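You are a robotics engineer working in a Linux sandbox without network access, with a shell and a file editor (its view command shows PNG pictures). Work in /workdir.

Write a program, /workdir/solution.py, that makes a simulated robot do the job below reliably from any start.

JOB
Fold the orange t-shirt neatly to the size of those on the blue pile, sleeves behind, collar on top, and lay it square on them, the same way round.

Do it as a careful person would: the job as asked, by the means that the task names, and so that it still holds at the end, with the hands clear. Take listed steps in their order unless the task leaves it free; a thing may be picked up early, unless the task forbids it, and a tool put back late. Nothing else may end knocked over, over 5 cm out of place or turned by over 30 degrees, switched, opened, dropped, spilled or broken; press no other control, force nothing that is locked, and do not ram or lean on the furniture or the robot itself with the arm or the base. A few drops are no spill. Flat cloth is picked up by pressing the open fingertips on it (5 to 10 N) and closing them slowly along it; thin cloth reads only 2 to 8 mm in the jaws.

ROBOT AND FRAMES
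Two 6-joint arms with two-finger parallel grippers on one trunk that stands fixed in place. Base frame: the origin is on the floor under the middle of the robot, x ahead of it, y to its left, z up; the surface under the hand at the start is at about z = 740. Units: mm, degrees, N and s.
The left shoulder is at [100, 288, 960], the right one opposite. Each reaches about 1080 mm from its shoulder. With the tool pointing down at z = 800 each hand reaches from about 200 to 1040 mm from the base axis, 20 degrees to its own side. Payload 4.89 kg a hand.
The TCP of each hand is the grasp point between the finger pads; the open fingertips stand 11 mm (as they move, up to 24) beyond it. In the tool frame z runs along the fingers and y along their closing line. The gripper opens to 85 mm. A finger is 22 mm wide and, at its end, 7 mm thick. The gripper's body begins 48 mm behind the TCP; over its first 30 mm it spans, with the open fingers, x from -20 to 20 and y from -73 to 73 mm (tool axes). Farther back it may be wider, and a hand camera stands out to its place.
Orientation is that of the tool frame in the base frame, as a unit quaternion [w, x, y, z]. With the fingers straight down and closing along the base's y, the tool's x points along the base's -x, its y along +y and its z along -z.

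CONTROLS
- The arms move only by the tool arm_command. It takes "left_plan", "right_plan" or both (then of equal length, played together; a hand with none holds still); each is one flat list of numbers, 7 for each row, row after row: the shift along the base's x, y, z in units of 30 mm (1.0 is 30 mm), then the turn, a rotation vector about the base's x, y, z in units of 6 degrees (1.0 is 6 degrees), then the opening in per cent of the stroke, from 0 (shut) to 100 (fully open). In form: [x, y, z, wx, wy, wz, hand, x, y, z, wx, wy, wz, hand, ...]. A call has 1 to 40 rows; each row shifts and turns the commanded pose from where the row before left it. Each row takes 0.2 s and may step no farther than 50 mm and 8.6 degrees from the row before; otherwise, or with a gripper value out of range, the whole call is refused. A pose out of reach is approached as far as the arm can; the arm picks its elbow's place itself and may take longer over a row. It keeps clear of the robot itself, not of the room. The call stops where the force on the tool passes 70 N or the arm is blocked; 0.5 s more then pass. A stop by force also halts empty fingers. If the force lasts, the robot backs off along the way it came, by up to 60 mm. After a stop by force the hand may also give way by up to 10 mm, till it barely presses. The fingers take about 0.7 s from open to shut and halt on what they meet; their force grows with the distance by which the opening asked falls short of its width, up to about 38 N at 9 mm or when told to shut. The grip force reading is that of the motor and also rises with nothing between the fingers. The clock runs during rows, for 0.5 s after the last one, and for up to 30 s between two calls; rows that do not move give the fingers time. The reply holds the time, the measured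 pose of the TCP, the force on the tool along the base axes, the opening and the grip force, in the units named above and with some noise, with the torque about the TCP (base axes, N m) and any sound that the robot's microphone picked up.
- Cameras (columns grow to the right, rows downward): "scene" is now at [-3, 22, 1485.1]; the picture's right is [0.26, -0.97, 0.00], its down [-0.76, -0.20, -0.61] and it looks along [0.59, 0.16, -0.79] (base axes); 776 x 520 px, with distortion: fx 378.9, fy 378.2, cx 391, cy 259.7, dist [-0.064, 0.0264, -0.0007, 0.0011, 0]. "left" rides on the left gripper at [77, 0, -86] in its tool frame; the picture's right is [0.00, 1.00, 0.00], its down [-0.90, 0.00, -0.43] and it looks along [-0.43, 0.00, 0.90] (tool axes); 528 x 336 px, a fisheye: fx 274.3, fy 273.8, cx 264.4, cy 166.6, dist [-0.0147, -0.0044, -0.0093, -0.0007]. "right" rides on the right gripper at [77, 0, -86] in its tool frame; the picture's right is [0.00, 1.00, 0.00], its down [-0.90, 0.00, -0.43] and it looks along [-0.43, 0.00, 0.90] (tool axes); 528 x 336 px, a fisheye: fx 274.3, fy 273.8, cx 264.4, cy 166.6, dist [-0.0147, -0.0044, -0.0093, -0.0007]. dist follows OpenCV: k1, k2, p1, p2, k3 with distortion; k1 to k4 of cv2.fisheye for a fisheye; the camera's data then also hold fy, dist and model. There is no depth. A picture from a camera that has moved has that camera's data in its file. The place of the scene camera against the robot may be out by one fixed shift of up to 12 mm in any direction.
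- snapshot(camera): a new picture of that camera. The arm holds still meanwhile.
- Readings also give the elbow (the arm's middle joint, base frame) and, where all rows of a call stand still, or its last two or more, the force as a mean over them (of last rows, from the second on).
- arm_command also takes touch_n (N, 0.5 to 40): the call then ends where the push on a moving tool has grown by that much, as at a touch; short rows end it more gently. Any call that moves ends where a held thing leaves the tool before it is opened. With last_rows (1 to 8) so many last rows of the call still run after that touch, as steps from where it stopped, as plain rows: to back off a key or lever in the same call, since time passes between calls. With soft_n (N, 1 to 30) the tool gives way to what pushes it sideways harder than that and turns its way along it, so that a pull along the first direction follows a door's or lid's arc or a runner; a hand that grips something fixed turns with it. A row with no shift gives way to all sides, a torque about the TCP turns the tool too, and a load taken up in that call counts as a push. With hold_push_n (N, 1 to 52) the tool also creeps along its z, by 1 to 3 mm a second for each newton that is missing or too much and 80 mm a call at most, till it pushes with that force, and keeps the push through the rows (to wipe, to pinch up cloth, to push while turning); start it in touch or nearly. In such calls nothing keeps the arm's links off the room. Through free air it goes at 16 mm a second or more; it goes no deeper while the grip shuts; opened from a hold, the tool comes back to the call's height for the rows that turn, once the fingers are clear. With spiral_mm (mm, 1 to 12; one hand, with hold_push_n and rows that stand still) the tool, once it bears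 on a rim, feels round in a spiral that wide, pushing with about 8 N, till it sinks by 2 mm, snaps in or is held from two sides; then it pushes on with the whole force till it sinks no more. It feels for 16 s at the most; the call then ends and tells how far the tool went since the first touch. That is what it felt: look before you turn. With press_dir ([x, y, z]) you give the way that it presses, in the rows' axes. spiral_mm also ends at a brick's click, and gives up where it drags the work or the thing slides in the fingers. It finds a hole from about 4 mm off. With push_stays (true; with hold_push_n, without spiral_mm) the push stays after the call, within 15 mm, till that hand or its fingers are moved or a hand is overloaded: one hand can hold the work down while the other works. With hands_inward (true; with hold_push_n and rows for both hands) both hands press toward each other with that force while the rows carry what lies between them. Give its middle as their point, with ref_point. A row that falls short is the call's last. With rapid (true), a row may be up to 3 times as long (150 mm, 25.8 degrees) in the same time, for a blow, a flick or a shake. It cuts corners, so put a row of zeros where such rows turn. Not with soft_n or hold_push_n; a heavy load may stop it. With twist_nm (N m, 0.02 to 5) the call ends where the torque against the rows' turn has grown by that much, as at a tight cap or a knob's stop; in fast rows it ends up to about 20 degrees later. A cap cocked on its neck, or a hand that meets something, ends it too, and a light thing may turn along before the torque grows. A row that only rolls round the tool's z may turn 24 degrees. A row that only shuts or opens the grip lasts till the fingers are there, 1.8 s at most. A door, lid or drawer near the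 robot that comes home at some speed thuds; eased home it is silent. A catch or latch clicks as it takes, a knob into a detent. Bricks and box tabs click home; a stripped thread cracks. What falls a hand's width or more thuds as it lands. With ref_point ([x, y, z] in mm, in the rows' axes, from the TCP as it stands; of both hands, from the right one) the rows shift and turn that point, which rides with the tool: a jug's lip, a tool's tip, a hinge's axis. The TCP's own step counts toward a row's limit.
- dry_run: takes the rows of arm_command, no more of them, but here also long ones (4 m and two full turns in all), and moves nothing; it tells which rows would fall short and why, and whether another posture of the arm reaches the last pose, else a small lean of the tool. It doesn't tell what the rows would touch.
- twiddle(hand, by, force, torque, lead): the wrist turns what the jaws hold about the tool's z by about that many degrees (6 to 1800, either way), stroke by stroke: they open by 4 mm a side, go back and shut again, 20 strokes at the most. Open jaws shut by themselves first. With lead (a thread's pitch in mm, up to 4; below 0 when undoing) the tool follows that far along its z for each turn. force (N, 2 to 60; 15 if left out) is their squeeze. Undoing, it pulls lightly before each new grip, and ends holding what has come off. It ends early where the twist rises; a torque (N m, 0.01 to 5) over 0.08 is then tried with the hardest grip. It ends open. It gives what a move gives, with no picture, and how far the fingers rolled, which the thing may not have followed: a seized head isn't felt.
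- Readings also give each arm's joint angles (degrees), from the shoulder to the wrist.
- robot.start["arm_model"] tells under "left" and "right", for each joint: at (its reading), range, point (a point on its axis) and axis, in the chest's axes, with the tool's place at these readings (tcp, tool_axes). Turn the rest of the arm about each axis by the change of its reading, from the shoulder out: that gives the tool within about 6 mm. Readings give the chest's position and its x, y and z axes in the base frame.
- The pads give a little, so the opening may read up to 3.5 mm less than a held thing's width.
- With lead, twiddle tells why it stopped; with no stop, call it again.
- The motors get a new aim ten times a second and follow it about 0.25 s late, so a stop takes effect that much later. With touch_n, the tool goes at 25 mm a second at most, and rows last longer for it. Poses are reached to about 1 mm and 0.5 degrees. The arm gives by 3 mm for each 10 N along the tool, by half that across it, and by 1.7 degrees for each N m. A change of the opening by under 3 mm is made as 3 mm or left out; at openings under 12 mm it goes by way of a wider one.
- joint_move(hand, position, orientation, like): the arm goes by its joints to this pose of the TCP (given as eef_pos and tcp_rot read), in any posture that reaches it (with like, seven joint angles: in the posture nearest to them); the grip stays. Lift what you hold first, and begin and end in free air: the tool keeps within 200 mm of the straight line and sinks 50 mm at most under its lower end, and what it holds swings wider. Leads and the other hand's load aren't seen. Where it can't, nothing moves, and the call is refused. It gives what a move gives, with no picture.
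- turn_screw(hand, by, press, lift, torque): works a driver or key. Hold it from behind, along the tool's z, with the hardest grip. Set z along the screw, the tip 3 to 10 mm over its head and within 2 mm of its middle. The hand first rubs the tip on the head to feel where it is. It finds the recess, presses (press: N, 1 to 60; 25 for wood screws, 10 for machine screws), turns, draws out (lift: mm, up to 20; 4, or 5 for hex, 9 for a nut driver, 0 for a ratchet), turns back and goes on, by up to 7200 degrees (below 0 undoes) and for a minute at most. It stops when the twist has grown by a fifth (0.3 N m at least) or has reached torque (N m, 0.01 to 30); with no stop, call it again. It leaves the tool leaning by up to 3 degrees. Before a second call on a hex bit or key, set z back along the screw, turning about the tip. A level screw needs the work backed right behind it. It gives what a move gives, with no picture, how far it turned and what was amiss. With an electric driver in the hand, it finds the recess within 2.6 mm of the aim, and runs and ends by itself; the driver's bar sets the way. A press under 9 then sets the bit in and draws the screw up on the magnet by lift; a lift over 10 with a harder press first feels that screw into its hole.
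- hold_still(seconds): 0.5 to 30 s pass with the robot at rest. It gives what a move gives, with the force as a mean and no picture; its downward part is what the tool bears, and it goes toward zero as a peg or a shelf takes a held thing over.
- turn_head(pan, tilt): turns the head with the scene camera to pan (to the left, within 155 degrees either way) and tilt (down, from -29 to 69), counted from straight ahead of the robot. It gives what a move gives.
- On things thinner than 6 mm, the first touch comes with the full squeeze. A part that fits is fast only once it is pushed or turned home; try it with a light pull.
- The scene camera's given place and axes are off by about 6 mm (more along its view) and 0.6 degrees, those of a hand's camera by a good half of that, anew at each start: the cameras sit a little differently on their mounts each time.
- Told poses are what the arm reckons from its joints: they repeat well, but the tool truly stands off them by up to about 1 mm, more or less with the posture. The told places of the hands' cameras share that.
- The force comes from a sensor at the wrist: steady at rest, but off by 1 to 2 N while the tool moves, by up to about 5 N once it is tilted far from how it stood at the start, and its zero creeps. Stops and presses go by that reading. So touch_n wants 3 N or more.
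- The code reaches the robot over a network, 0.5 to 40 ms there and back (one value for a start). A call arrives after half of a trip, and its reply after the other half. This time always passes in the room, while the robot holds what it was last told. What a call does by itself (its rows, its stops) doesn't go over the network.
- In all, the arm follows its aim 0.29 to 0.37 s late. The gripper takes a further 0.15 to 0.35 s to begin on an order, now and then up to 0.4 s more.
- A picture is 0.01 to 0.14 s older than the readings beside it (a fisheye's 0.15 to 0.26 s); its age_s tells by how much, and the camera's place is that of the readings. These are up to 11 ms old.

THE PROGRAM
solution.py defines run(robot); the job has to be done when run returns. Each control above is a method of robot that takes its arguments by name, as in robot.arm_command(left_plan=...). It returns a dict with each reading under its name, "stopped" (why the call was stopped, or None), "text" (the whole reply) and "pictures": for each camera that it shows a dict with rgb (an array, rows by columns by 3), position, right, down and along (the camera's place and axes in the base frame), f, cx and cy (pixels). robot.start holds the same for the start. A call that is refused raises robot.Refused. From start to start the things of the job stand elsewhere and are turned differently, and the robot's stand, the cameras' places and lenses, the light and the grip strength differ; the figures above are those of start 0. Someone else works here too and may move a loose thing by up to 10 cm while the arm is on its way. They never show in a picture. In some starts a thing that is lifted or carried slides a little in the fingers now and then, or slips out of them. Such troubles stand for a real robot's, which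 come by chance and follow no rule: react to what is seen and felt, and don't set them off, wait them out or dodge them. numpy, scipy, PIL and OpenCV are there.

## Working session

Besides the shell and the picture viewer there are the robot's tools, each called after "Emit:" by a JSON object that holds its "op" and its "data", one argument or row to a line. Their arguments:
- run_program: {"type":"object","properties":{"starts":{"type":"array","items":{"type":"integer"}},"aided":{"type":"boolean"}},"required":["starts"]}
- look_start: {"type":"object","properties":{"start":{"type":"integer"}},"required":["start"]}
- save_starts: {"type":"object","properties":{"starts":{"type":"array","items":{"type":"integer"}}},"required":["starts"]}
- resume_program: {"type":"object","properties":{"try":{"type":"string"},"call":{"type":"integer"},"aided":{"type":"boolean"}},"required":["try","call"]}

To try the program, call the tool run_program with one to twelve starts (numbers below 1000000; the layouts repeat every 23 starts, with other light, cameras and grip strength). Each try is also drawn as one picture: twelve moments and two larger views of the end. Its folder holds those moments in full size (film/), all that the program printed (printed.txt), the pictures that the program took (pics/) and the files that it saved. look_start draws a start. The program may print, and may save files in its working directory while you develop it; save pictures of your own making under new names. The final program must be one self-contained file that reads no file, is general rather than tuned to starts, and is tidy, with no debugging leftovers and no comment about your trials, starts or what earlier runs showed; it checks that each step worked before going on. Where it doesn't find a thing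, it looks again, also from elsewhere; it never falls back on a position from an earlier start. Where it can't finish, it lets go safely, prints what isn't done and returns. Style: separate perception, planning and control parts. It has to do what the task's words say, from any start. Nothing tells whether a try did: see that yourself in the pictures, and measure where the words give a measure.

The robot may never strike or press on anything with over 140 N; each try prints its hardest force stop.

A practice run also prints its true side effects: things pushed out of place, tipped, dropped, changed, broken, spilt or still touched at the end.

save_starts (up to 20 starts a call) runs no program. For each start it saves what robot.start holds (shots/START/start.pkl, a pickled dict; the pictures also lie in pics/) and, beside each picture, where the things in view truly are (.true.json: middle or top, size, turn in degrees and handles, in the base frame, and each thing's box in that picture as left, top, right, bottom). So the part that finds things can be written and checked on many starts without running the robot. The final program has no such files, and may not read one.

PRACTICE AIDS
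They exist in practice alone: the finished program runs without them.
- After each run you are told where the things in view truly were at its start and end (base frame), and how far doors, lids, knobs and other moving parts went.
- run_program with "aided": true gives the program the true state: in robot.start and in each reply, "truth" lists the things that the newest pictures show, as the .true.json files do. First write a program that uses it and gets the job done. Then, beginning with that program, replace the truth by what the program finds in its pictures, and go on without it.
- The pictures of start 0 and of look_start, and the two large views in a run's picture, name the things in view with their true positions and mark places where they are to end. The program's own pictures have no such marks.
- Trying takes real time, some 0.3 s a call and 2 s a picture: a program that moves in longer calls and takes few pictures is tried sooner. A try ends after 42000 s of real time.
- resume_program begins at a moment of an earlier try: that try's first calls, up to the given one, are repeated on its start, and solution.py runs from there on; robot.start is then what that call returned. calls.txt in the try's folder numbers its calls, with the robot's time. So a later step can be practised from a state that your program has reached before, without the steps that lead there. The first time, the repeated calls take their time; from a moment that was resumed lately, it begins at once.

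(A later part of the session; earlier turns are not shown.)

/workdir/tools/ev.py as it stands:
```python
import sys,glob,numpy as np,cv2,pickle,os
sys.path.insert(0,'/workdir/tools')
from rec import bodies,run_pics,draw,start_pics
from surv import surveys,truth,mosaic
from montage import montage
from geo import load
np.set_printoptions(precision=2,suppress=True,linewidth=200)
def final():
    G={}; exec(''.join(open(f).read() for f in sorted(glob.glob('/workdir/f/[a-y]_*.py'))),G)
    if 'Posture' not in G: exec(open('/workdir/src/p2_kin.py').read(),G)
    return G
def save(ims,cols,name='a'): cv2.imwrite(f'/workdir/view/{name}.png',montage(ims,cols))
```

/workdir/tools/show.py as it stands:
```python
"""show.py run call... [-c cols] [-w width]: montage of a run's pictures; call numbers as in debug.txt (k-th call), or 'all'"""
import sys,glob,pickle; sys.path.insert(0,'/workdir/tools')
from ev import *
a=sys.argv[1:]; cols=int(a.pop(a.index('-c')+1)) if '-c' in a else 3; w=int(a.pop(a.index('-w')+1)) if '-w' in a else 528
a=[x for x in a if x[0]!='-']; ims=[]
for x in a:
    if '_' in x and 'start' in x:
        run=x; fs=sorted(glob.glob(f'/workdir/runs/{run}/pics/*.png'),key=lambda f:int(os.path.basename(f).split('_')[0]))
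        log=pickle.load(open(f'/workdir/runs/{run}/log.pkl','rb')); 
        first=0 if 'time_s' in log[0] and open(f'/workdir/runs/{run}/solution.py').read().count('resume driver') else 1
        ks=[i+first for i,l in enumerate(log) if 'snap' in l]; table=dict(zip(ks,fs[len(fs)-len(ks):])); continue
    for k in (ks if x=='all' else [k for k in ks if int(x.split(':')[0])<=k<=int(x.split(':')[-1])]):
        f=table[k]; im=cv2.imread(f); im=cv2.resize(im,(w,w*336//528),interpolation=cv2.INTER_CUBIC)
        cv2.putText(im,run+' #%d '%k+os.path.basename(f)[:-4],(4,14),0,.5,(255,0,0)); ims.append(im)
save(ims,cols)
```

```bash
cd /workdir; cut -c1-200 runs/023_start26/debug.txt | sed 's/ F\[[^]]*\]//g'; python3 tools/show.py 023_start26 9:140 -c 6 -w 330
```

```text
#1 survey/turn_head t1.3 W2  | [578,512,979] y-0 l0 w85.2 | [636,-61,981] y0 l0 w85.2
#2 survey/look t3.0 W4  | [655,331,1156] y0 l13 w85.2 | [655,-330,1156] y0 l13 w85.2
      truth [[522,333,742],[581,274,745],[572,218,741],[554,397,741]] neck [691.0, 263.0, 749.0] top 828.0
      find_table (342,1.17e+03,-502,908)
      find_pile [646.4,-72.0]
#6 measure_pile/look t5.0 W13  | [655,330,1156] y0 l13 w85.2 | [682,-72,1037] y-0 l13 w85.2
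      seam_depth -0.00987
      seam_depth 0.068
      measure_pile F(646,-69,196.1)
#8 take_corner t6.8 W18  | [624,309,1036] y0 l13 w85.2 | [521,-450,1060] y0 l0 w85.2
#10 take_corner/pinch t8.4 W23  | [537,406,823] y-45 l0 w39.6 | [520,-449,1060] y0 l0 w85.2
      aim [537.1,406.9] [3.8,-13.2]
#12 take_corner/pinch t10.1 W42  | [542,394,742] y-45 l0 w39.6 | [520,-450,1060] y0 l0 w85.2
#13 take_corner/pinch t12.7 W109  | [542,394,744] y-45 l1 w5.3 | [520,-450,1060] y0 l0 w85.2
#14 take_opposite_corner/lay_rope t15.4 W182  | [570,152,1336] y-90 l3 w5.3 | [520,-450,1060] y-0 l0 w85.2
#15 take_opposite_corner/lay_rope t21.8 W331  | [570,682,760] y-90 l0 w5.3 | [577,177,1071] y0 l10 w85.2
      truth [[604,482,741],[539,248,747],[608,271,741],[571,673,751]] neck [606.0, 433.0, 747.0] top 790.0
#17 take_opposite_corner/pinch t23.6 W375  | [569,681,760] y-90 l0 w5.3 | [546,268,823] y62 l0 w40.1
      aim [545.0,268.3] [-12.9,-1.7]
#19 take_opposite_corner/pinch t25.3 W421  | [569,681,760] y-90 l0 w5.3 | [532,267,743] y61 l0 w40.1
#20 take_opposite_corner/pinch t26.7 W465  | [569,681,761] y-90 l0 w5.3 | [533,267,745] y61 l0 w4.1
#21 lay/hang t28.9 W559  | [796,554,1110] y-90 l0 w5.3 | [795,148,1106] y90 l27 w3.6
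#22 lay/tauten t29.6 W591  | [795,568,1110] y-90 l0 w5.3 | [794,138,1110] y90 l27 w3.6
#23 take_sleeves/lay t33.0 W703  | [425,567,754] y-90 l0 w5.3 | [426,136,754] y90 l0 w3.1
#24 take_sleeves/release t35.0 W767  | [425,567,754] y-90 l0 w5.3 | [417,127,864] y90 l0 w24.5
#25 take_sleeves/look t36.8 W827  | [425,567,754] y-90 l0 w5.3 | [572,188,1152] y0 l14 w85.2
      truth [[615,366,742],[420,126,747],[484,126,750],[428,558,745]] neck [582.0, 376.0, 750.0] top 780.0
      find_skirt (F(312,255,375.0),0.00639)
      find_sleeves None
>>> Setback: the shirt did not open out.
#27 take_opposite_corner/lay_rope t40.4 W935  | [570,152,1341] y-90 l3 w5.3 | [520,-450,1060] y-0 l0 w85.2
#28 take_opposite_corner/lay_rope t46.9 W1118  | [570,682,759] y-90 l0 w5.3 | [579,178,1072] y0 l10 w85.2
      truth [[668,411,745],[469,252,747],[565,267,757],[573,674,750]] neck [645.0, 439.0, 742.0] top 782.0
#30 take_opposite_corner/pinch t49.1 W1180  | [570,682,759] y-90 l0 w5.3 | [478,267,822] y51 l0 w40.3
      aim [477.4,268.7] [-6.0,-0.1]
#32 take_opposite_corner/pinch t50.8 W1227  | [570,682,759] y-90 l0 w5.3 | [472,269,742] y51 l0 w40.3
#33 take_opposite_corner/pinch t52.1 W1262  | [570,682,759] y-90 l0 w5.3 | [472,270,743] y51 l1 w4.8
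#34 lay/hang t54.5 W1317  | [796,558,1110] y-90 l0 w5.3 | [794,144,1107] y90 l27 w4.1
#35 lay/tauten t55.3 W1332  | [794,572,1110] y-90 l0 w5.3 | [794,133,1109] y90 l27 w4.1
#36 lay/tauten t56.1 W1348  | [796,583,1111] y-90 l0 w5.3 | [795,120,1111] y90 l24 w4.1
#37 take_sleeves/lay t59.5 W1415  | [425,584,754] y-90 l0 w5.3 | [425,120,754] y90 l0 w4.1
#38 take_sleeves/release t61.5 W1451  | [425,584,754] y-90 l0 w5.3 | [417,111,864] y90 l0 w24.0
#39 take_sleeves/look t63.3 W1495  | [425,584,754] y-90 l0 w5.3 | [571,188,1151] y-0 l14 w85.2
      truth [[606,365,742],[412,129,746],[731,256,742],[428,577,744]] neck [656.0, 525.0, 742.0] top 776.0
      find_skirt (F(247,360,367.3),0.532)
      find_sleeves {l:([424.9,584.3],[0.0,1.0]),r:([730.6,248.7],[0.7,-0.7])}
#41 take_sleeves/pinch t65.6 W1543  | [425,584,754] y-90 l0 w5.3 | [719,261,825] y106 l11 w40.1
      truth [[606,365,742],[412,129,746],[731,256,742],[428,576,744]] neck [656.0, 525.0, 742.0] top 776.0
      aim [718.4,260.6] [-7.7,-2.7]
#43 take_sleeves/pinch t67.2 W1580  | [425,584,754] y-90 l0 w5.3 | [711,259,747] y106 l11 w40.1
#44 take_sleeves/pinch t68.6 W1617  | [425,584,754] y-90 l0 w5.3 | [710,259,745] y106 l11 w2.4
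#45 lay/hang t71.1 W1674  | [365,564,1150] y-90 l0 w5.3 | [366,139,1149] y60 l0 w2.4
#46 lay/tauten t71.9 W1690  | [365,577,1150] y-90 l0 w5.3 | [365,127,1150] y60 l0 w2.4
#47 take_hem/lay t75.5 W1769  | [775,577,755] y-90 l0 w5.3 | [776,126,755] y60 l3 w2.4
#48 take_hem/release t77.5 W1792  | [784,586,864] y-90 l0 w24.5 | [784,118,864] y60 l6 w24.5
#49 take_hem/look t79.4 W1796  | [590,487,1117] y-0 l13 w85.2 | [548,162,1124] y-0 l11 w85.2
      truth [[493,570,742],[449,251,755],[782,123,741],[776,569,744]] neck [705.0, 357.0, 741.0] top 774.0
      find_skirt (F(928,353,172.7),0.735)
#52 take_hem/pinch t81.4 W1801  | [498,573,822] y-7 l0 w31.2 | [456,247,823] y-7 l0 w30.7
      aim [498.7,573.5] [0.0,0.0]
      aim [457.0,247.1] [-0.1,7.1]
#55 take_hem/pinch t83.1 W1813  | [499,574,743] y-7 l0 w31.2 | [458,254,743] y-7 l0 w30.7
#56 take_hem/pinch t84.5 W1838  | [499,574,743] y-7 l0 w1.9 | [458,256,743] y-7 l1 w3.6
      folding_place F(445,352,-10.0)
#57 fold_in_half/hang t87.1 W1875  | [414,520,1247] y-10 l0 w1.9 | [357,203,1247] y-10 l2 w3.1
#58 fold_in_half t92.9 W1958  | [669,475,896] y-72 l12 w1.9 | [615,159,896] y52 l12 w3.1
      truth [[668,478,892],[610,149,902],[585,149,741],[588,544,748]] neck [442.0, 320.0, 742.0] top 912.0
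      find_collar (F(423,333,-3.8),0.683)
#61 fold_in_half t96.7 W2012  | [476,488,754] y-7 l0 w1.9 | [441,170,754] y-6 l0 w3.1
#62 fold_in_half/release t98.6 W2031  | [472,500,864] y-7 l0 w24.0 | [434,160,864] y-6 l0 w24.5
      seam_depth -0.0281
#63 take_cuffs/look t100.6 W2035  | [588,453,1067] y0 l13 w85.2 | [567,158,1070] y-0 l10 w85.2
      truth [[474,489,744],[435,166,753],[583,150,741],[587,545,748]] neck [439.0, 320.0, 742.0] top 772.0
      find_halved (F(436,330,-8.1),0.702)
      find_cuff ([627.2,535.6],[0.5,0.8])
      find_cuff None
>>> Setback: the halved shirt does not lie flat.
#66 survey/turn_head t102.0 W2039  | [588,453,1067] y0 l13 w85.2 | [567,158,1070] y-0 l10 w85.2
#67 survey/look t103.9 W2042  | [656,331,1156] y-0 l13 w85.2 | [655,-329,1157] y0 l13 w85.2
      find_pile [645.3,-71.2]
#71 take_corner t105.6 W2048  | [599,455,1037] y0 l13 w85.2 | [521,-450,1060] y-0 l0 w85.2
#73 take_corner/pinch t107.6 W2053  | [589,545,821] y84 l0 w40.3 | [521,-450,1060] y-0 l0 w85.2
      aim [588.1,544.2] [2.3,8.2]
#75 take_corner/pinch t109.3 W2061  | [590,552,742] y84 l0 w40.3 | [521,-450,1060] y-0 l0 w85.2
#76 take_corner/pinch t111.0 W2079  | [590,552,742] y84 l0 w4.1 | [521,-450,1060] y-0 l0 w85.2
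#77 take_opposite_corner/lay_rope t114.2 W2157  | [569,151,1338] y90 l3 w4.1 | [520,-451,1060] y-0 l0 w85.2
#78 take_opposite_corner/lay_rope t120.7 W2244  | [570,682,761] y90 l0 w4.1 | [578,178,1072] y0 l10 w85.2
      truth [[506,325,772],[650,234,742],[628,178,749],[571,679,768]] neck [509.0, 408.0, 747.0] top 784.0
#80 take_opposite_corner/pinch t122.9 W2276  | [570,682,760] y90 l0 w4.1 | [612,196,822] y119 l0 w40.1
      aim [611.5,196.0] [9.0,-0.2]
#82 take_opposite_corner/pinch t124.6 W2300  | [570,682,760] y90 l0 w4.1 | [621,196,742] y119 l0 w40.1
#83 take_opposite_corner/pinch t126.0 W2322  | [570,682,760] y90 l0 w4.1 | [621,196,741] y118 l0 w3.6
#84 lay/hang t128.2 W2356  | [795,590,1110] y90 l0 w4.1 | [795,112,1110] y90 l24 w3.6
#85 lay/tauten t129.0 W2368  | [795,604,1110] y90 l0 w4.1 | [795,102,1110] y90 l24 w3.6
#86 lay/tauten t129.7 W2379  | [794,615,1111] y90 l0 w4.1 | [795,87,1110] y90 l21 w3.6
#87 take_sleeves/lay t133.1 W2438  | [426,615,754] y90 l0 w4.1 | [425,89,754] y90 l0 w3.1
#88 take_sleeves/release t135.1 W2475  | [426,615,754] y90 l1 w4.1 | [417,81,864] y90 l0 w24.5
#89 take_sleeves/look t136.9 W2505  | [426,615,754] y90 l1 w4.1 | [572,188,1152] y-0 l14 w85.2
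      truth [[751,535,742],[738,194,746],[401,86,744],[427,612,761]] neck [461.0, 342.0, 742.0] top 773.0
      find_skirt (F(281,367,359.0),0.862)
      find_sleeves {l:([425.8,614.9],[0.0,1.0]),r:([425.4,89.4],[-0.0,-1.0])}
#91 take_sleeves/pinch t138.9 W2540  | [426,615,754] y90 l1 w4.1 | [425,106,822] y90 l0 w40.3
      truth [[751,535,742],[738,194,746],[401,86,744],[427,613,761]] neck [461.0, 342.0, 742.0] top 773.0
      aim [425.4,106.4] [-13.8,-2.8]
#93 take_sleeves/pinch t140.6 W2569  | [426,615,754] y90 l1 w4.1 | [412,104,742] y90 l0 w40.3
#94 take_sleeves/pinch t142.2 W2596  | [426,615,754] y90 l1 w4.1 | [413,104,743] y90 l0 w3.6
#95 lay/hang t144.2 W2628  | [365,564,1150] y90 l0 w4.1 | [364,138,1147] y90 l0 w3.6
#96 lay/tauten t145.0 W2639  | [365,578,1150] y90 l0 w4.1 | [366,127,1150] y90 l0 w3.6
#97 lay/tauten t145.8 W2647  | [365,589,1150] y90 l0 w4.1 | [365,114,1150] y90 l0 w3.6
#98 lay/tauten t146.6 W2654  | [365,601,1150] y90 l0 w4.1 | [365,102,1150] y90 l0 w3.6
#99 take_hem/lay t150.2 W2696  | [776,602,754] y90 l0 w4.1 | [776,102,755] y90 l0 w3.6
#100 take_hem/release t152.5 W2711  | [784,611,865] y90 l0 w24.0 | [784,93,864] y90 l3 w23.5
#101 take_hem/look t154.4 W2714  | [591,487,1116] y0 l13 w84.7 | [549,162,1124] y-0 l10 w85.2
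      truth [[440,537,742],[444,198,746],[770,77,749],[772,602,754]] neck [672.0, 343.0, 746.0] top 765.0
      find_skirt (F(899,360,179.3),0.631)
#104 take_hem/pinch t156.4 W2718  | [447,531,822] y-1 l0 w31.2 | [443,201,823] y-0 l0 w30.7
      aim [446.7,530.3] [9.0,-2.1]
      aim [442.7,201.4] [3.0,-0.0]
#107 take_hem/pinch t158.1 W2727  | [455,528,742] y-1 l0 w31.2 | [446,201,743] y-1 l0 w30.7
#108 take_hem/pinch t159.5 W2741  | [455,528,743] y-1 l0 w2.4 | [446,203,743] y-1 l0 w3.6
      folding_place F(445,352,-10.0)
#109 fold_in_half/hang t161.9 W2812  | [414,522,1247] y-10 l0 w2.4 | [357,201,1247] y-10 l3 w3.6
#110 fold_in_half t167.7 W2893  | [670,477,895] y-72 l12 w2.4 | [614,156,895] y52 l12 w3.1
      truth [[667,488,893],[614,156,894],[539,141,741],[603,544,747]] neck [456.0, 349.0, 742.0] top 910.0
      truth [[667,488,893],[614,156,894],[539,141,741],[603,544,747]] neck [456.0, 349.0, 742.0] top 909.0
      find_collar (F(436,347,-6.4),0.729)
#113 fold_in_half t171.7 W2973  | [498,502,754] y-9 l0 w2.4 | [446,181,754] y-9 l0 w3.1
#114 fold_in_half/release t173.7 W2995  | [494,514,864] y-9 l0 w24.5 | [439,172,864] y-9 l0 w24.5
      seam_depth -0.0231
#115 take_cuffs/look t175.1 W2998  | [600,462,1066] y-0 l13 w85.2 | [580,166,1070] y-0 l10 w85.2
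      truth [[483,506,742],[449,182,744],[539,141,741],[604,545,746]] neck [454.0, 348.0, 742.0] top 772.0
      find_halved (F(447,356,-11.8),0.675)
      find_cuff ([646.5,527.3],[0.7,0.7])
      find_cuff ([539.7,137.6],[0.0,-1.0])
#118 take_cuffs/pinch t177.4 W3005  | [641,520,823] y-43 l0 w31.7 | [539,147,823] y1 l0 w31.7
      aim [640.7,521.1] [-1.4,-1.5]
      aim [539.5,146.1] [0.0,-1.0]
#121 take_cuffs/pinch t179.1 W3027  | [640,520,743] y-43 l0 w31.7 | [540,146,745] y1 l0 w31.7
#122 take_cuffs/pinch t180.5 W3063  | [640,520,743] y-43 l0 w2.9 | [541,146,746] y1 l0 w2.9
#123 take_cuffs t181.3 W3083  | [639,520,748] y-43 l0 w2.9 | [540,145,750] y1 l0 w2.9
#124 take_cuffs/tauten t182.1 W3103  | [640,524,748] y-43 l0 w2.9 | [538,136,750] y1 l0 w2.9
#125 take_cuffs/tauten t182.9 W3121  | [641,529,748] y-43 l0 w2.9 | [536,126,750] y1 l0 w2.9
#126 fold_sides t184.8 W3161  | [589,316,756] y19 l0 w2.9 | [536,126,749] y1 l0 w2.9
#127 fold_sides/release t187.0 W3204  | [606,267,866] y19 l0 w23.5 | [536,126,749] y1 l0 w2.9
#128 fold_sides t189.4 W3250  | [690,751,1037] y0 l13 w85.2 | [536,126,750] y1 l0 w2.9
#129 fold_sides t191.6 W3293  | [690,750,1038] y0 l13 w85.2 | [575,334,766] y-24 l15 w2.9
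#130 fold_sides/release t193.8 W3331  | [690,750,1037] y0 l13 w85.2 | [597,381,875] y-25 l26 w24.0
#131 measure_pile/look t195.7 W3337  | [689,750,1037] y0 l13 w85.2 | [681,-69,1037] y0 l13 w85.2
      truth [[478,458,757],[532,281,786],[579,343,772],[553,298,750]] neck [458.0, 340.0, 742.0] top 811.0
      measure_pile F(645,-68,196.6)
      stacking_place F(645,-68,196.6)
#133 stack t198.3 W3343  | [609,331,1036] y0 l13 w85.2 | [681,-69,1036] y0 l13 w85.2
      extent (F(568,330,-11.8),[239.9,201.5])
#136 stack/pinch t201.3 W3351  | [695,384,826] y-102 l9 w35.3 | [663,229,827] y78 l9 w35.5
>>> Setback: the cloth's edge is not where it was.
#139 recover/release t204.2 W3358  | [683,385,936] y-102 l9 w24.5 | [655,221,937] y78 l9 w24.5
>>> cut
```

View /workdir/view/a.png

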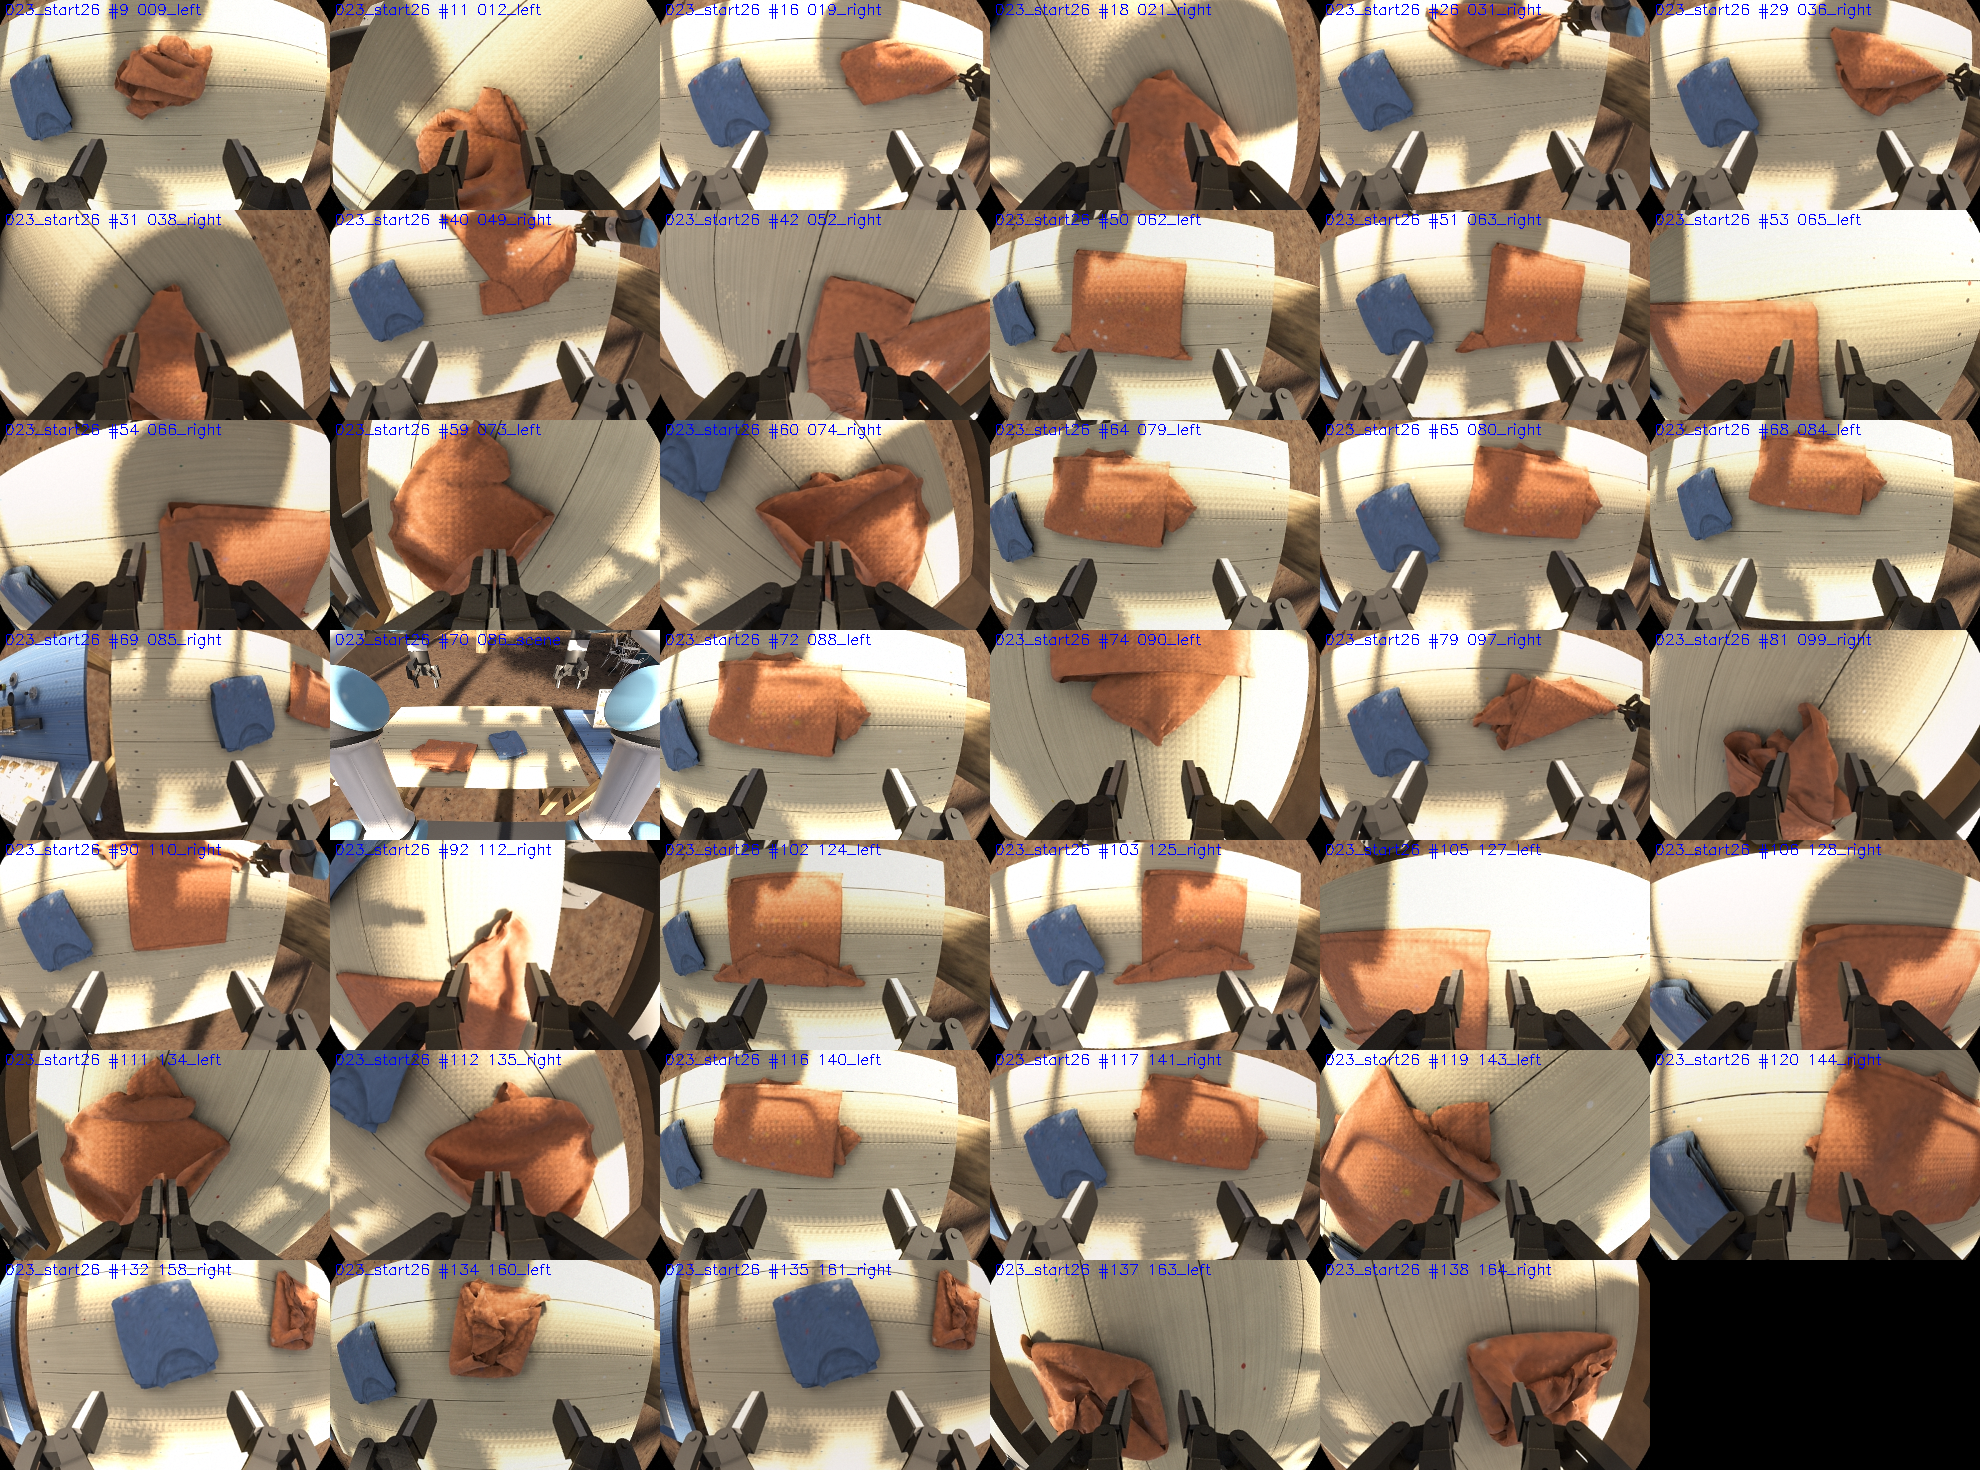

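```bash
cd /workdir && python3 tools/show.py 023_start26 59:60 111:112 119:120 134 137:138 -c 3 -w 640; cp view/a.png view/b.png; cut -c1-200 runs/023_start30/debug.txt | sed 's/ F\[[^]]*\]//g' | tail -66;  python3 tools/show.py 023_start30 16:140 -c 6 -w 330
```

```text
#35 take_hem/lay t50.6 W1090  | [426,192,754] y-90 l0 w3.8 | [425,-283,755] y-90 l0 w3.5
#36 take_hem/release t53.0 W1140  | [417,201,865] y-90 l0 w24.0 | [416,-292,865] y-90 l0 w23.7
#37 take_hem/look t55.0 W1145  | [682,90,1116] y-0 l13 w85.1 | [682,-180,1116] y0 l13 w85.1
      truth [[709,-256,744],[741,49,745],[413,203,744],[440,-276,745]] neck [538.0, -42.0, 742.0] top 769.0
      find_skirt (F(271,-54,352.5),0.635)
#40 take_hem/pinch t57.5 W1154  | [741,50,823] y-7 l0 w30.7 | [699,-276,823] y-7 l0 w31.7
      aim [742.5,50.1] [-6.1,-0.2]
      aim [699.8,-276.1] [-7.5,27.2]
#43 take_hem/pinch t59.3 W1174  | [737,50,744] y-8 l0 w30.7 | [692,-249,743] y-8 l0 w31.7
#44 take_hem/pinch t60.9 W1216  | [738,49,744] y-8 l0 w2.6 | [693,-248,744] y-8 l0 w3.5
      folding_place F(705,-45,180.0)
#45 fold_in_half/hang t63.4 W1268  | [874,116,1248] y0 l33 w2.6 | [874,-205,1249] y-0 l27 w3.2
#46 fold_in_half t69.7 W1368  | [507,113,894] y62 l12 w2.6 | [505,-206,892] y-62 l12 w3.2
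      truth [[509,-213,888],[508,119,887],[593,201,745],[541,-261,746]] neck [684.0, -57.0, 742.0] top 911.0
      find_collar (F(705,-62,176.7),0.787)
#49 fold_in_half t73.5 W1429  | [677,101,754] y-3 l0 w2.6 | [660,-219,754] y-3 l0 w3.2
#50 fold_in_half/release t75.6 W1446  | [682,112,863] y-3 l0 w24.3 | [667,-232,865] y-3 l0 w24.3
      seam_depth -0.0115
#51 take_cuffs/look t77.6 W1449  | [611,79,1066] y-0 l13 w85.1 | [610,-189,1066] y0 l13 w85.1
      truth [[676,-233,742],[699,65,749],[593,201,744],[541,-262,746]] neck [685.0, -57.0, 742.0] top 765.0
      find_halved (F(696,-75,177.1),0.781)
      find_cuff ([549.3,183.1],[-0.5,0.9])
      find_cuff ([524.6,-297.3],[-0.5,-0.9])
#54 take_cuffs/pinch t80.1 W1454  | [553,176,823] y28 l0 w30.4 | [529,-290,822] y-30 l0 w31.7
      aim [553.3,175.6] [0.0,0.0]
      aim [528.9,-289.9] [2.0,3.5]
#57 take_cuffs/pinch t81.9 W1468  | [554,176,743] y28 l0 w30.4 | [531,-286,744] y-30 l1 w31.7
#58 take_cuffs/pinch t83.3 W1512  | [554,175,743] y28 l0 w3.2 | [532,-286,744] y-30 l0 w2.6
#59 fold_sides t85.7 W1560  | [554,175,743] y28 l0 w3.2 | [550,-48,754] y24 l0 w1.9
#60 fold_sides/release t88.0 W1614  | [554,175,743] y28 l0 w3.2 | [529,-1,863] y24 l0 w24.0
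#61 fold_sides t90.5 W1662  | [554,175,743] y28 l0 w3.2 | [590,-497,1036] y0 l13 w84.8
#62 fold_sides t93.9 W1731  | [547,-109,762] y-34 l33 w2.9 | [591,-497,1036] y0 l13 w84.8
#63 fold_sides/release t96.1 W1772  | [517,-152,872] y-34 l33 w24.0 | [591,-497,1036] y0 l13 w84.8
#64 measure_pile/look t98.3 W1782  | [754,350,1037] y0 l13 w84.8 | [590,-497,1036] y0 l13 w84.8
      truth [[654,-121,772],[692,-7,768],[564,-140,775],[540,-75,753]] neck [674.0, -75.0, 742.0] top 787.0
      measure_pile F(719,350,358.1)
      stacking_place F(717,290,358.1)
#66 stack/slide_pile t101.4 W1788  | [724,495,897] y88 l21 w84.8 | [519,-450,1060] y-0 l0 w84.8
#67 stack/slide_pile t104.3 W1792  | [724,497,738] y88 l21 w84.8 | [519,-450,1060] y0 l0 w84.8
#68 stack/slide_pile t106.4 W1797  | [721,407,740] y88 l21 w85.8 | [519,-450,1060] y0 l0 w84.8
#69 stack/slide_pile t107.8 W1800  | [721,446,897] y88 l21 w84.8 | [519,-450,1060] y0 l0 w84.8
#70 measure_pile/look t109.9 W1803  | [753,290,1037] y-0 l13 w84.8 | [519,-451,1060] y0 l0 w84.8
      measure_pile F(726,293,363.2)
#72 stack t111.7 W1807  | [761,293,1036] y0 l13 w84.8 | [602,-68,1037] y0 l13 w84.8
      extent (F(561,-92,177.1),[237.4,223.4])
#75 stack/pinch t114.3 W1813  | [453,3,826] y-93 l9 w34.9 | [445,-175,826] y87 l9 w35.2
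      aim [453.2,3.5] [-0.1,-2.0]
      aim [444.0,-175.7] [-1.3,14.1]
#78 stack/pinch t116.2 W1836  | [453,2,747] y-93 l9 w35.2 | [443,-162,747] y87 l9 w35.2
#79 stack/pinch t117.6 W1870  | [454,1,747] y-93 l9 w2.6 | [445,-161,748] y87 l10 w4.5
#80 stack t121.1 W1935  | [570,376,1041] y-87 l0 w1.9 | [578,194,1040] y93 l0 w3.5
      truth [[636,244,829],[618,359,807],[627,271,909],[594,289,919]] neck [576.0, 301.0, 816.0] top 1053.0
      truth [[639,245,830],[619,358,807],[630,271,910],[596,288,919]] neck [577.0, 301.0, 815.0] top 1053.0
#83 stack t124.6 W2009  | [828,388,793] y-87 l0 w1.9 | [838,207,795] y93 l27 w3.5
#84 stack/release t128.2 W2074  | [871,391,901] y-87 l0 w24.0 | [881,210,900] y94 l39 w24.3
#85 inspect2/inspect t131.6 W2079  | [760,292,1077] y-0 l13 w85.1 | [519,-450,1061] y0 l0 w24.3
      truth [[641,241,790],[621,350,785],[711,301,783],[723,295,791]] neck [619.0, 281.0, 802.0] top 830.0
      extent (F(727,285,363.2),[233.2,213.5])
>>> The shirt measures 233 by 214 mm and lies within 9 mm of the pile's edges.
#87 inspect2/sideview t135.1 W2084  | [520,450,1060] y-0 l0 w85.1 | [726,78,840] y90 l38 w85.1
#89 inspect2/sideview t138.4 W2090  | [521,450,1060] y-0 l0 w85.1 | [521,-450,1060] y0 l0 w85.1
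#90 leave/slide_pile t141.3 W2094  | [734,148,899] y-87 l21 w85.1 | [520,-449,1060] y-0 l0 w85.1
#91 leave/slide_pile t143.4 W2099  | [733,147,737] y-87 l21 w85.1 | [520,-449,1060] y-0 l0 w85.1
#92 leave/slide_pile t145.4 W2157  | [729,234,739] y-87 l21 w85.1 | [520,-449,1060] y-0 l0 w85.1
#93 leave/slide_pile t146.9 W2175  | [731,194,899] y-87 l21 w85.1 | [520,-449,1060] y-0 l0 w85.1
#94 leave t149.6 W2179  | [520,449,1058] y-0 l0 w85.1 | [520,-452,1060] y0 l0 w85.1
```

View /workdir/view/b.png

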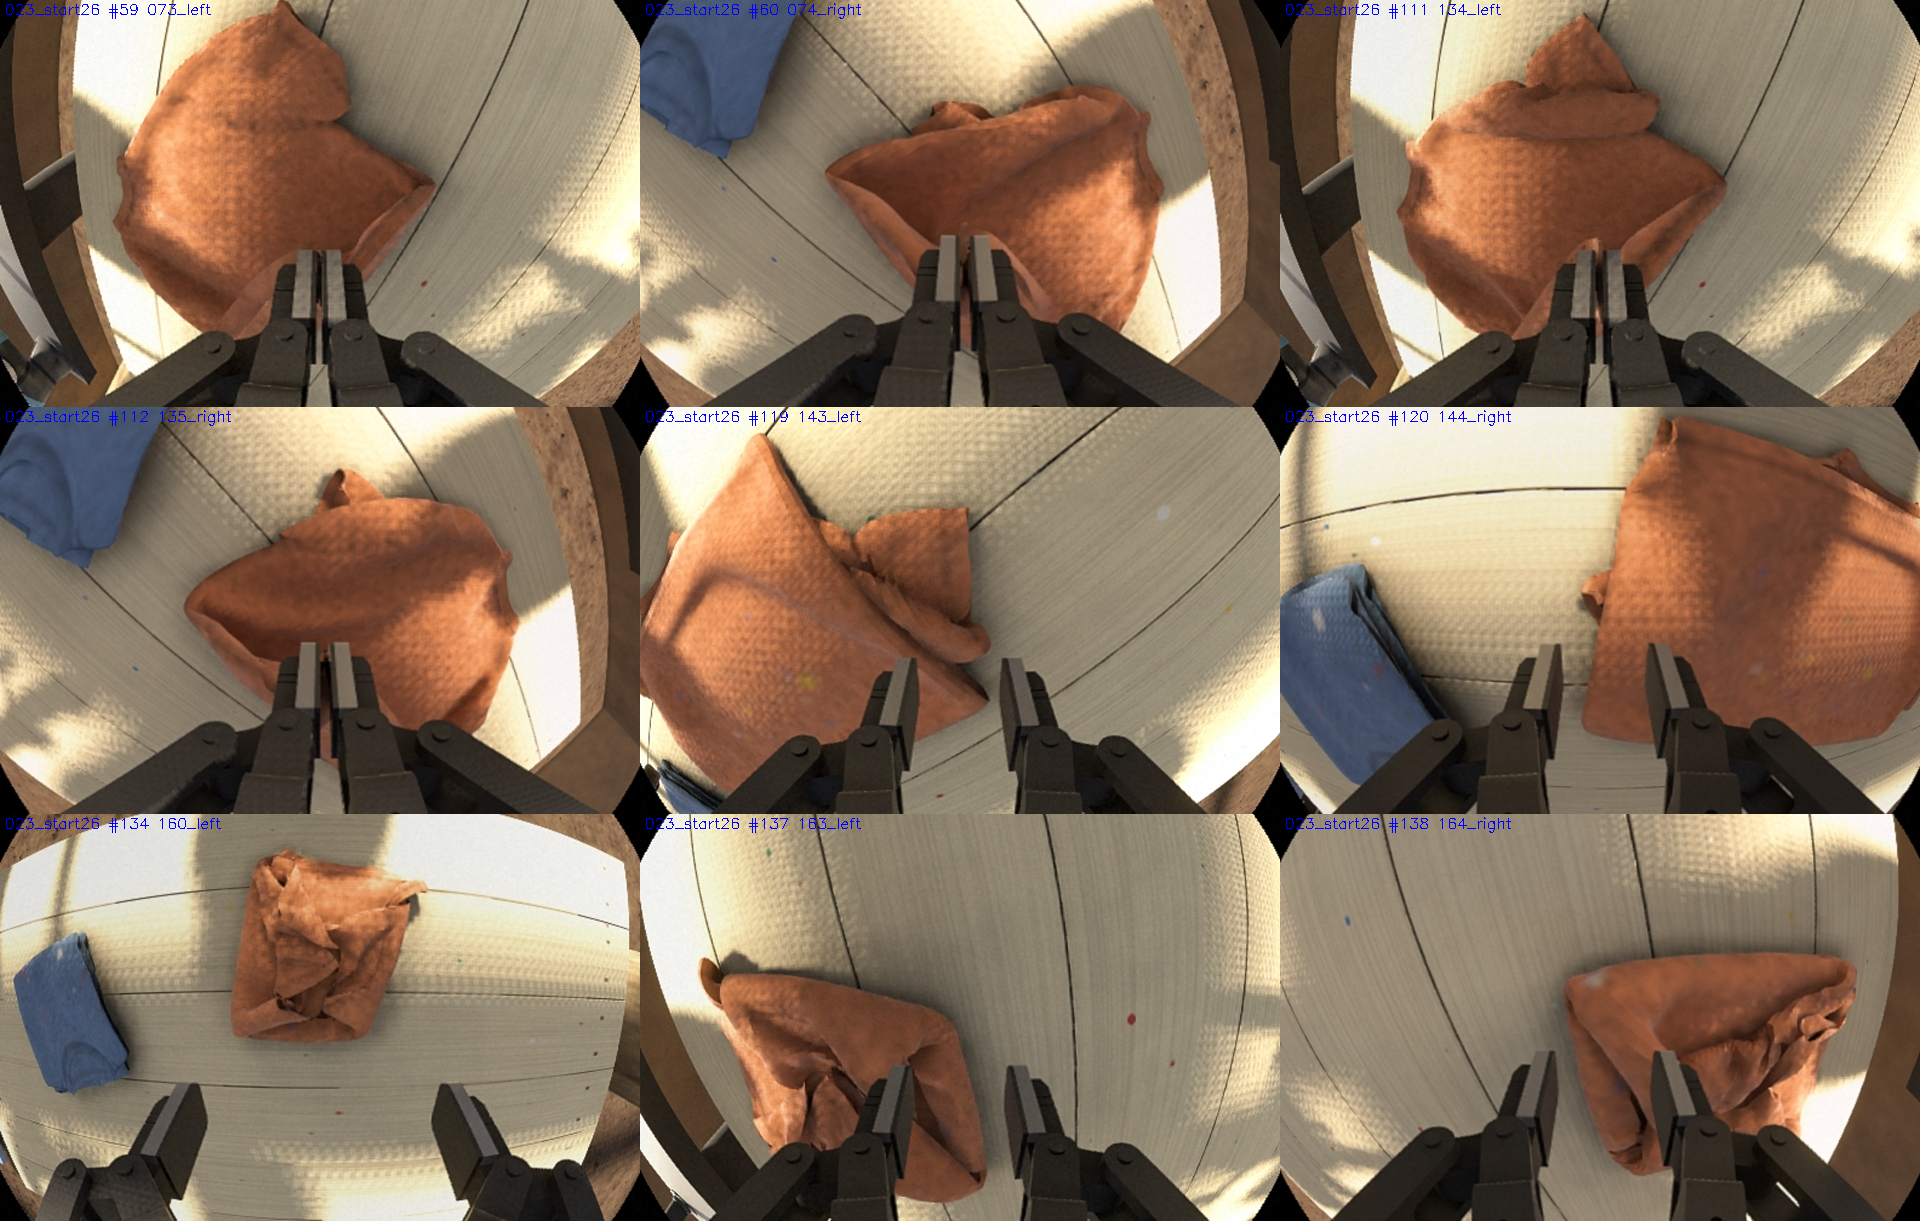

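View /workdir/view/a.png

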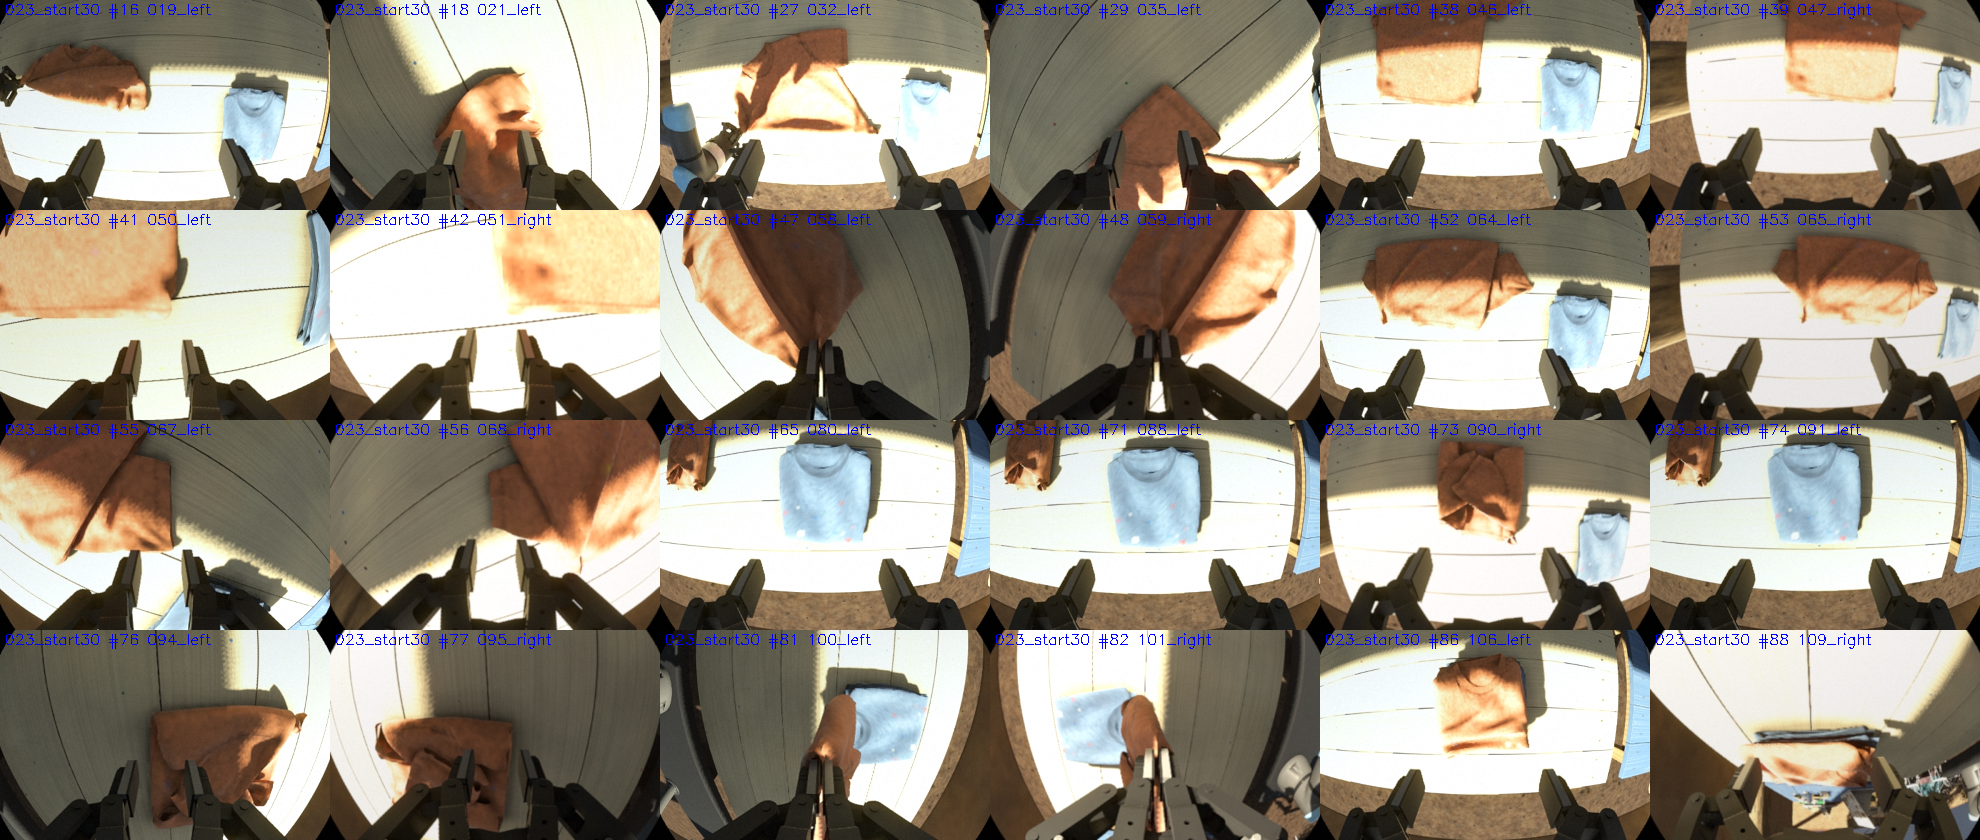

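```bash
cd /workdir && cat > /tmp/a8.py <<'E'
import cv2,numpy as np
R='/workdir/runs/023_start30/pics/'
f=lambda n,x0,x1,y0,y1,flip=1: cv2.resize((255*(cv2.imread(R+n+'.png')[int(y0):int(y1),int(x0):int(x1)][::flip,::flip]/255.)**1.3).astype(np.uint8),(600,int(600*(y1-y0)/(x1-x0))),interpolation=cv2.INTER_CUBIC)
a=np.hstack([f('064_left',50,350,0,240),f('090_right',120,370,10,210),f('106_left',130,380,20,220)])
b=np.hstack([f('109_right',130,400,110,300,-1),f('050_left',100,370,50,240),f('051_right',180,450,50,240)])
cv2.imwrite('/workdir/view/a.png',np.vstack([a,b]))
E
python3 /tmp/a8.py
```

```text
(no output)
```

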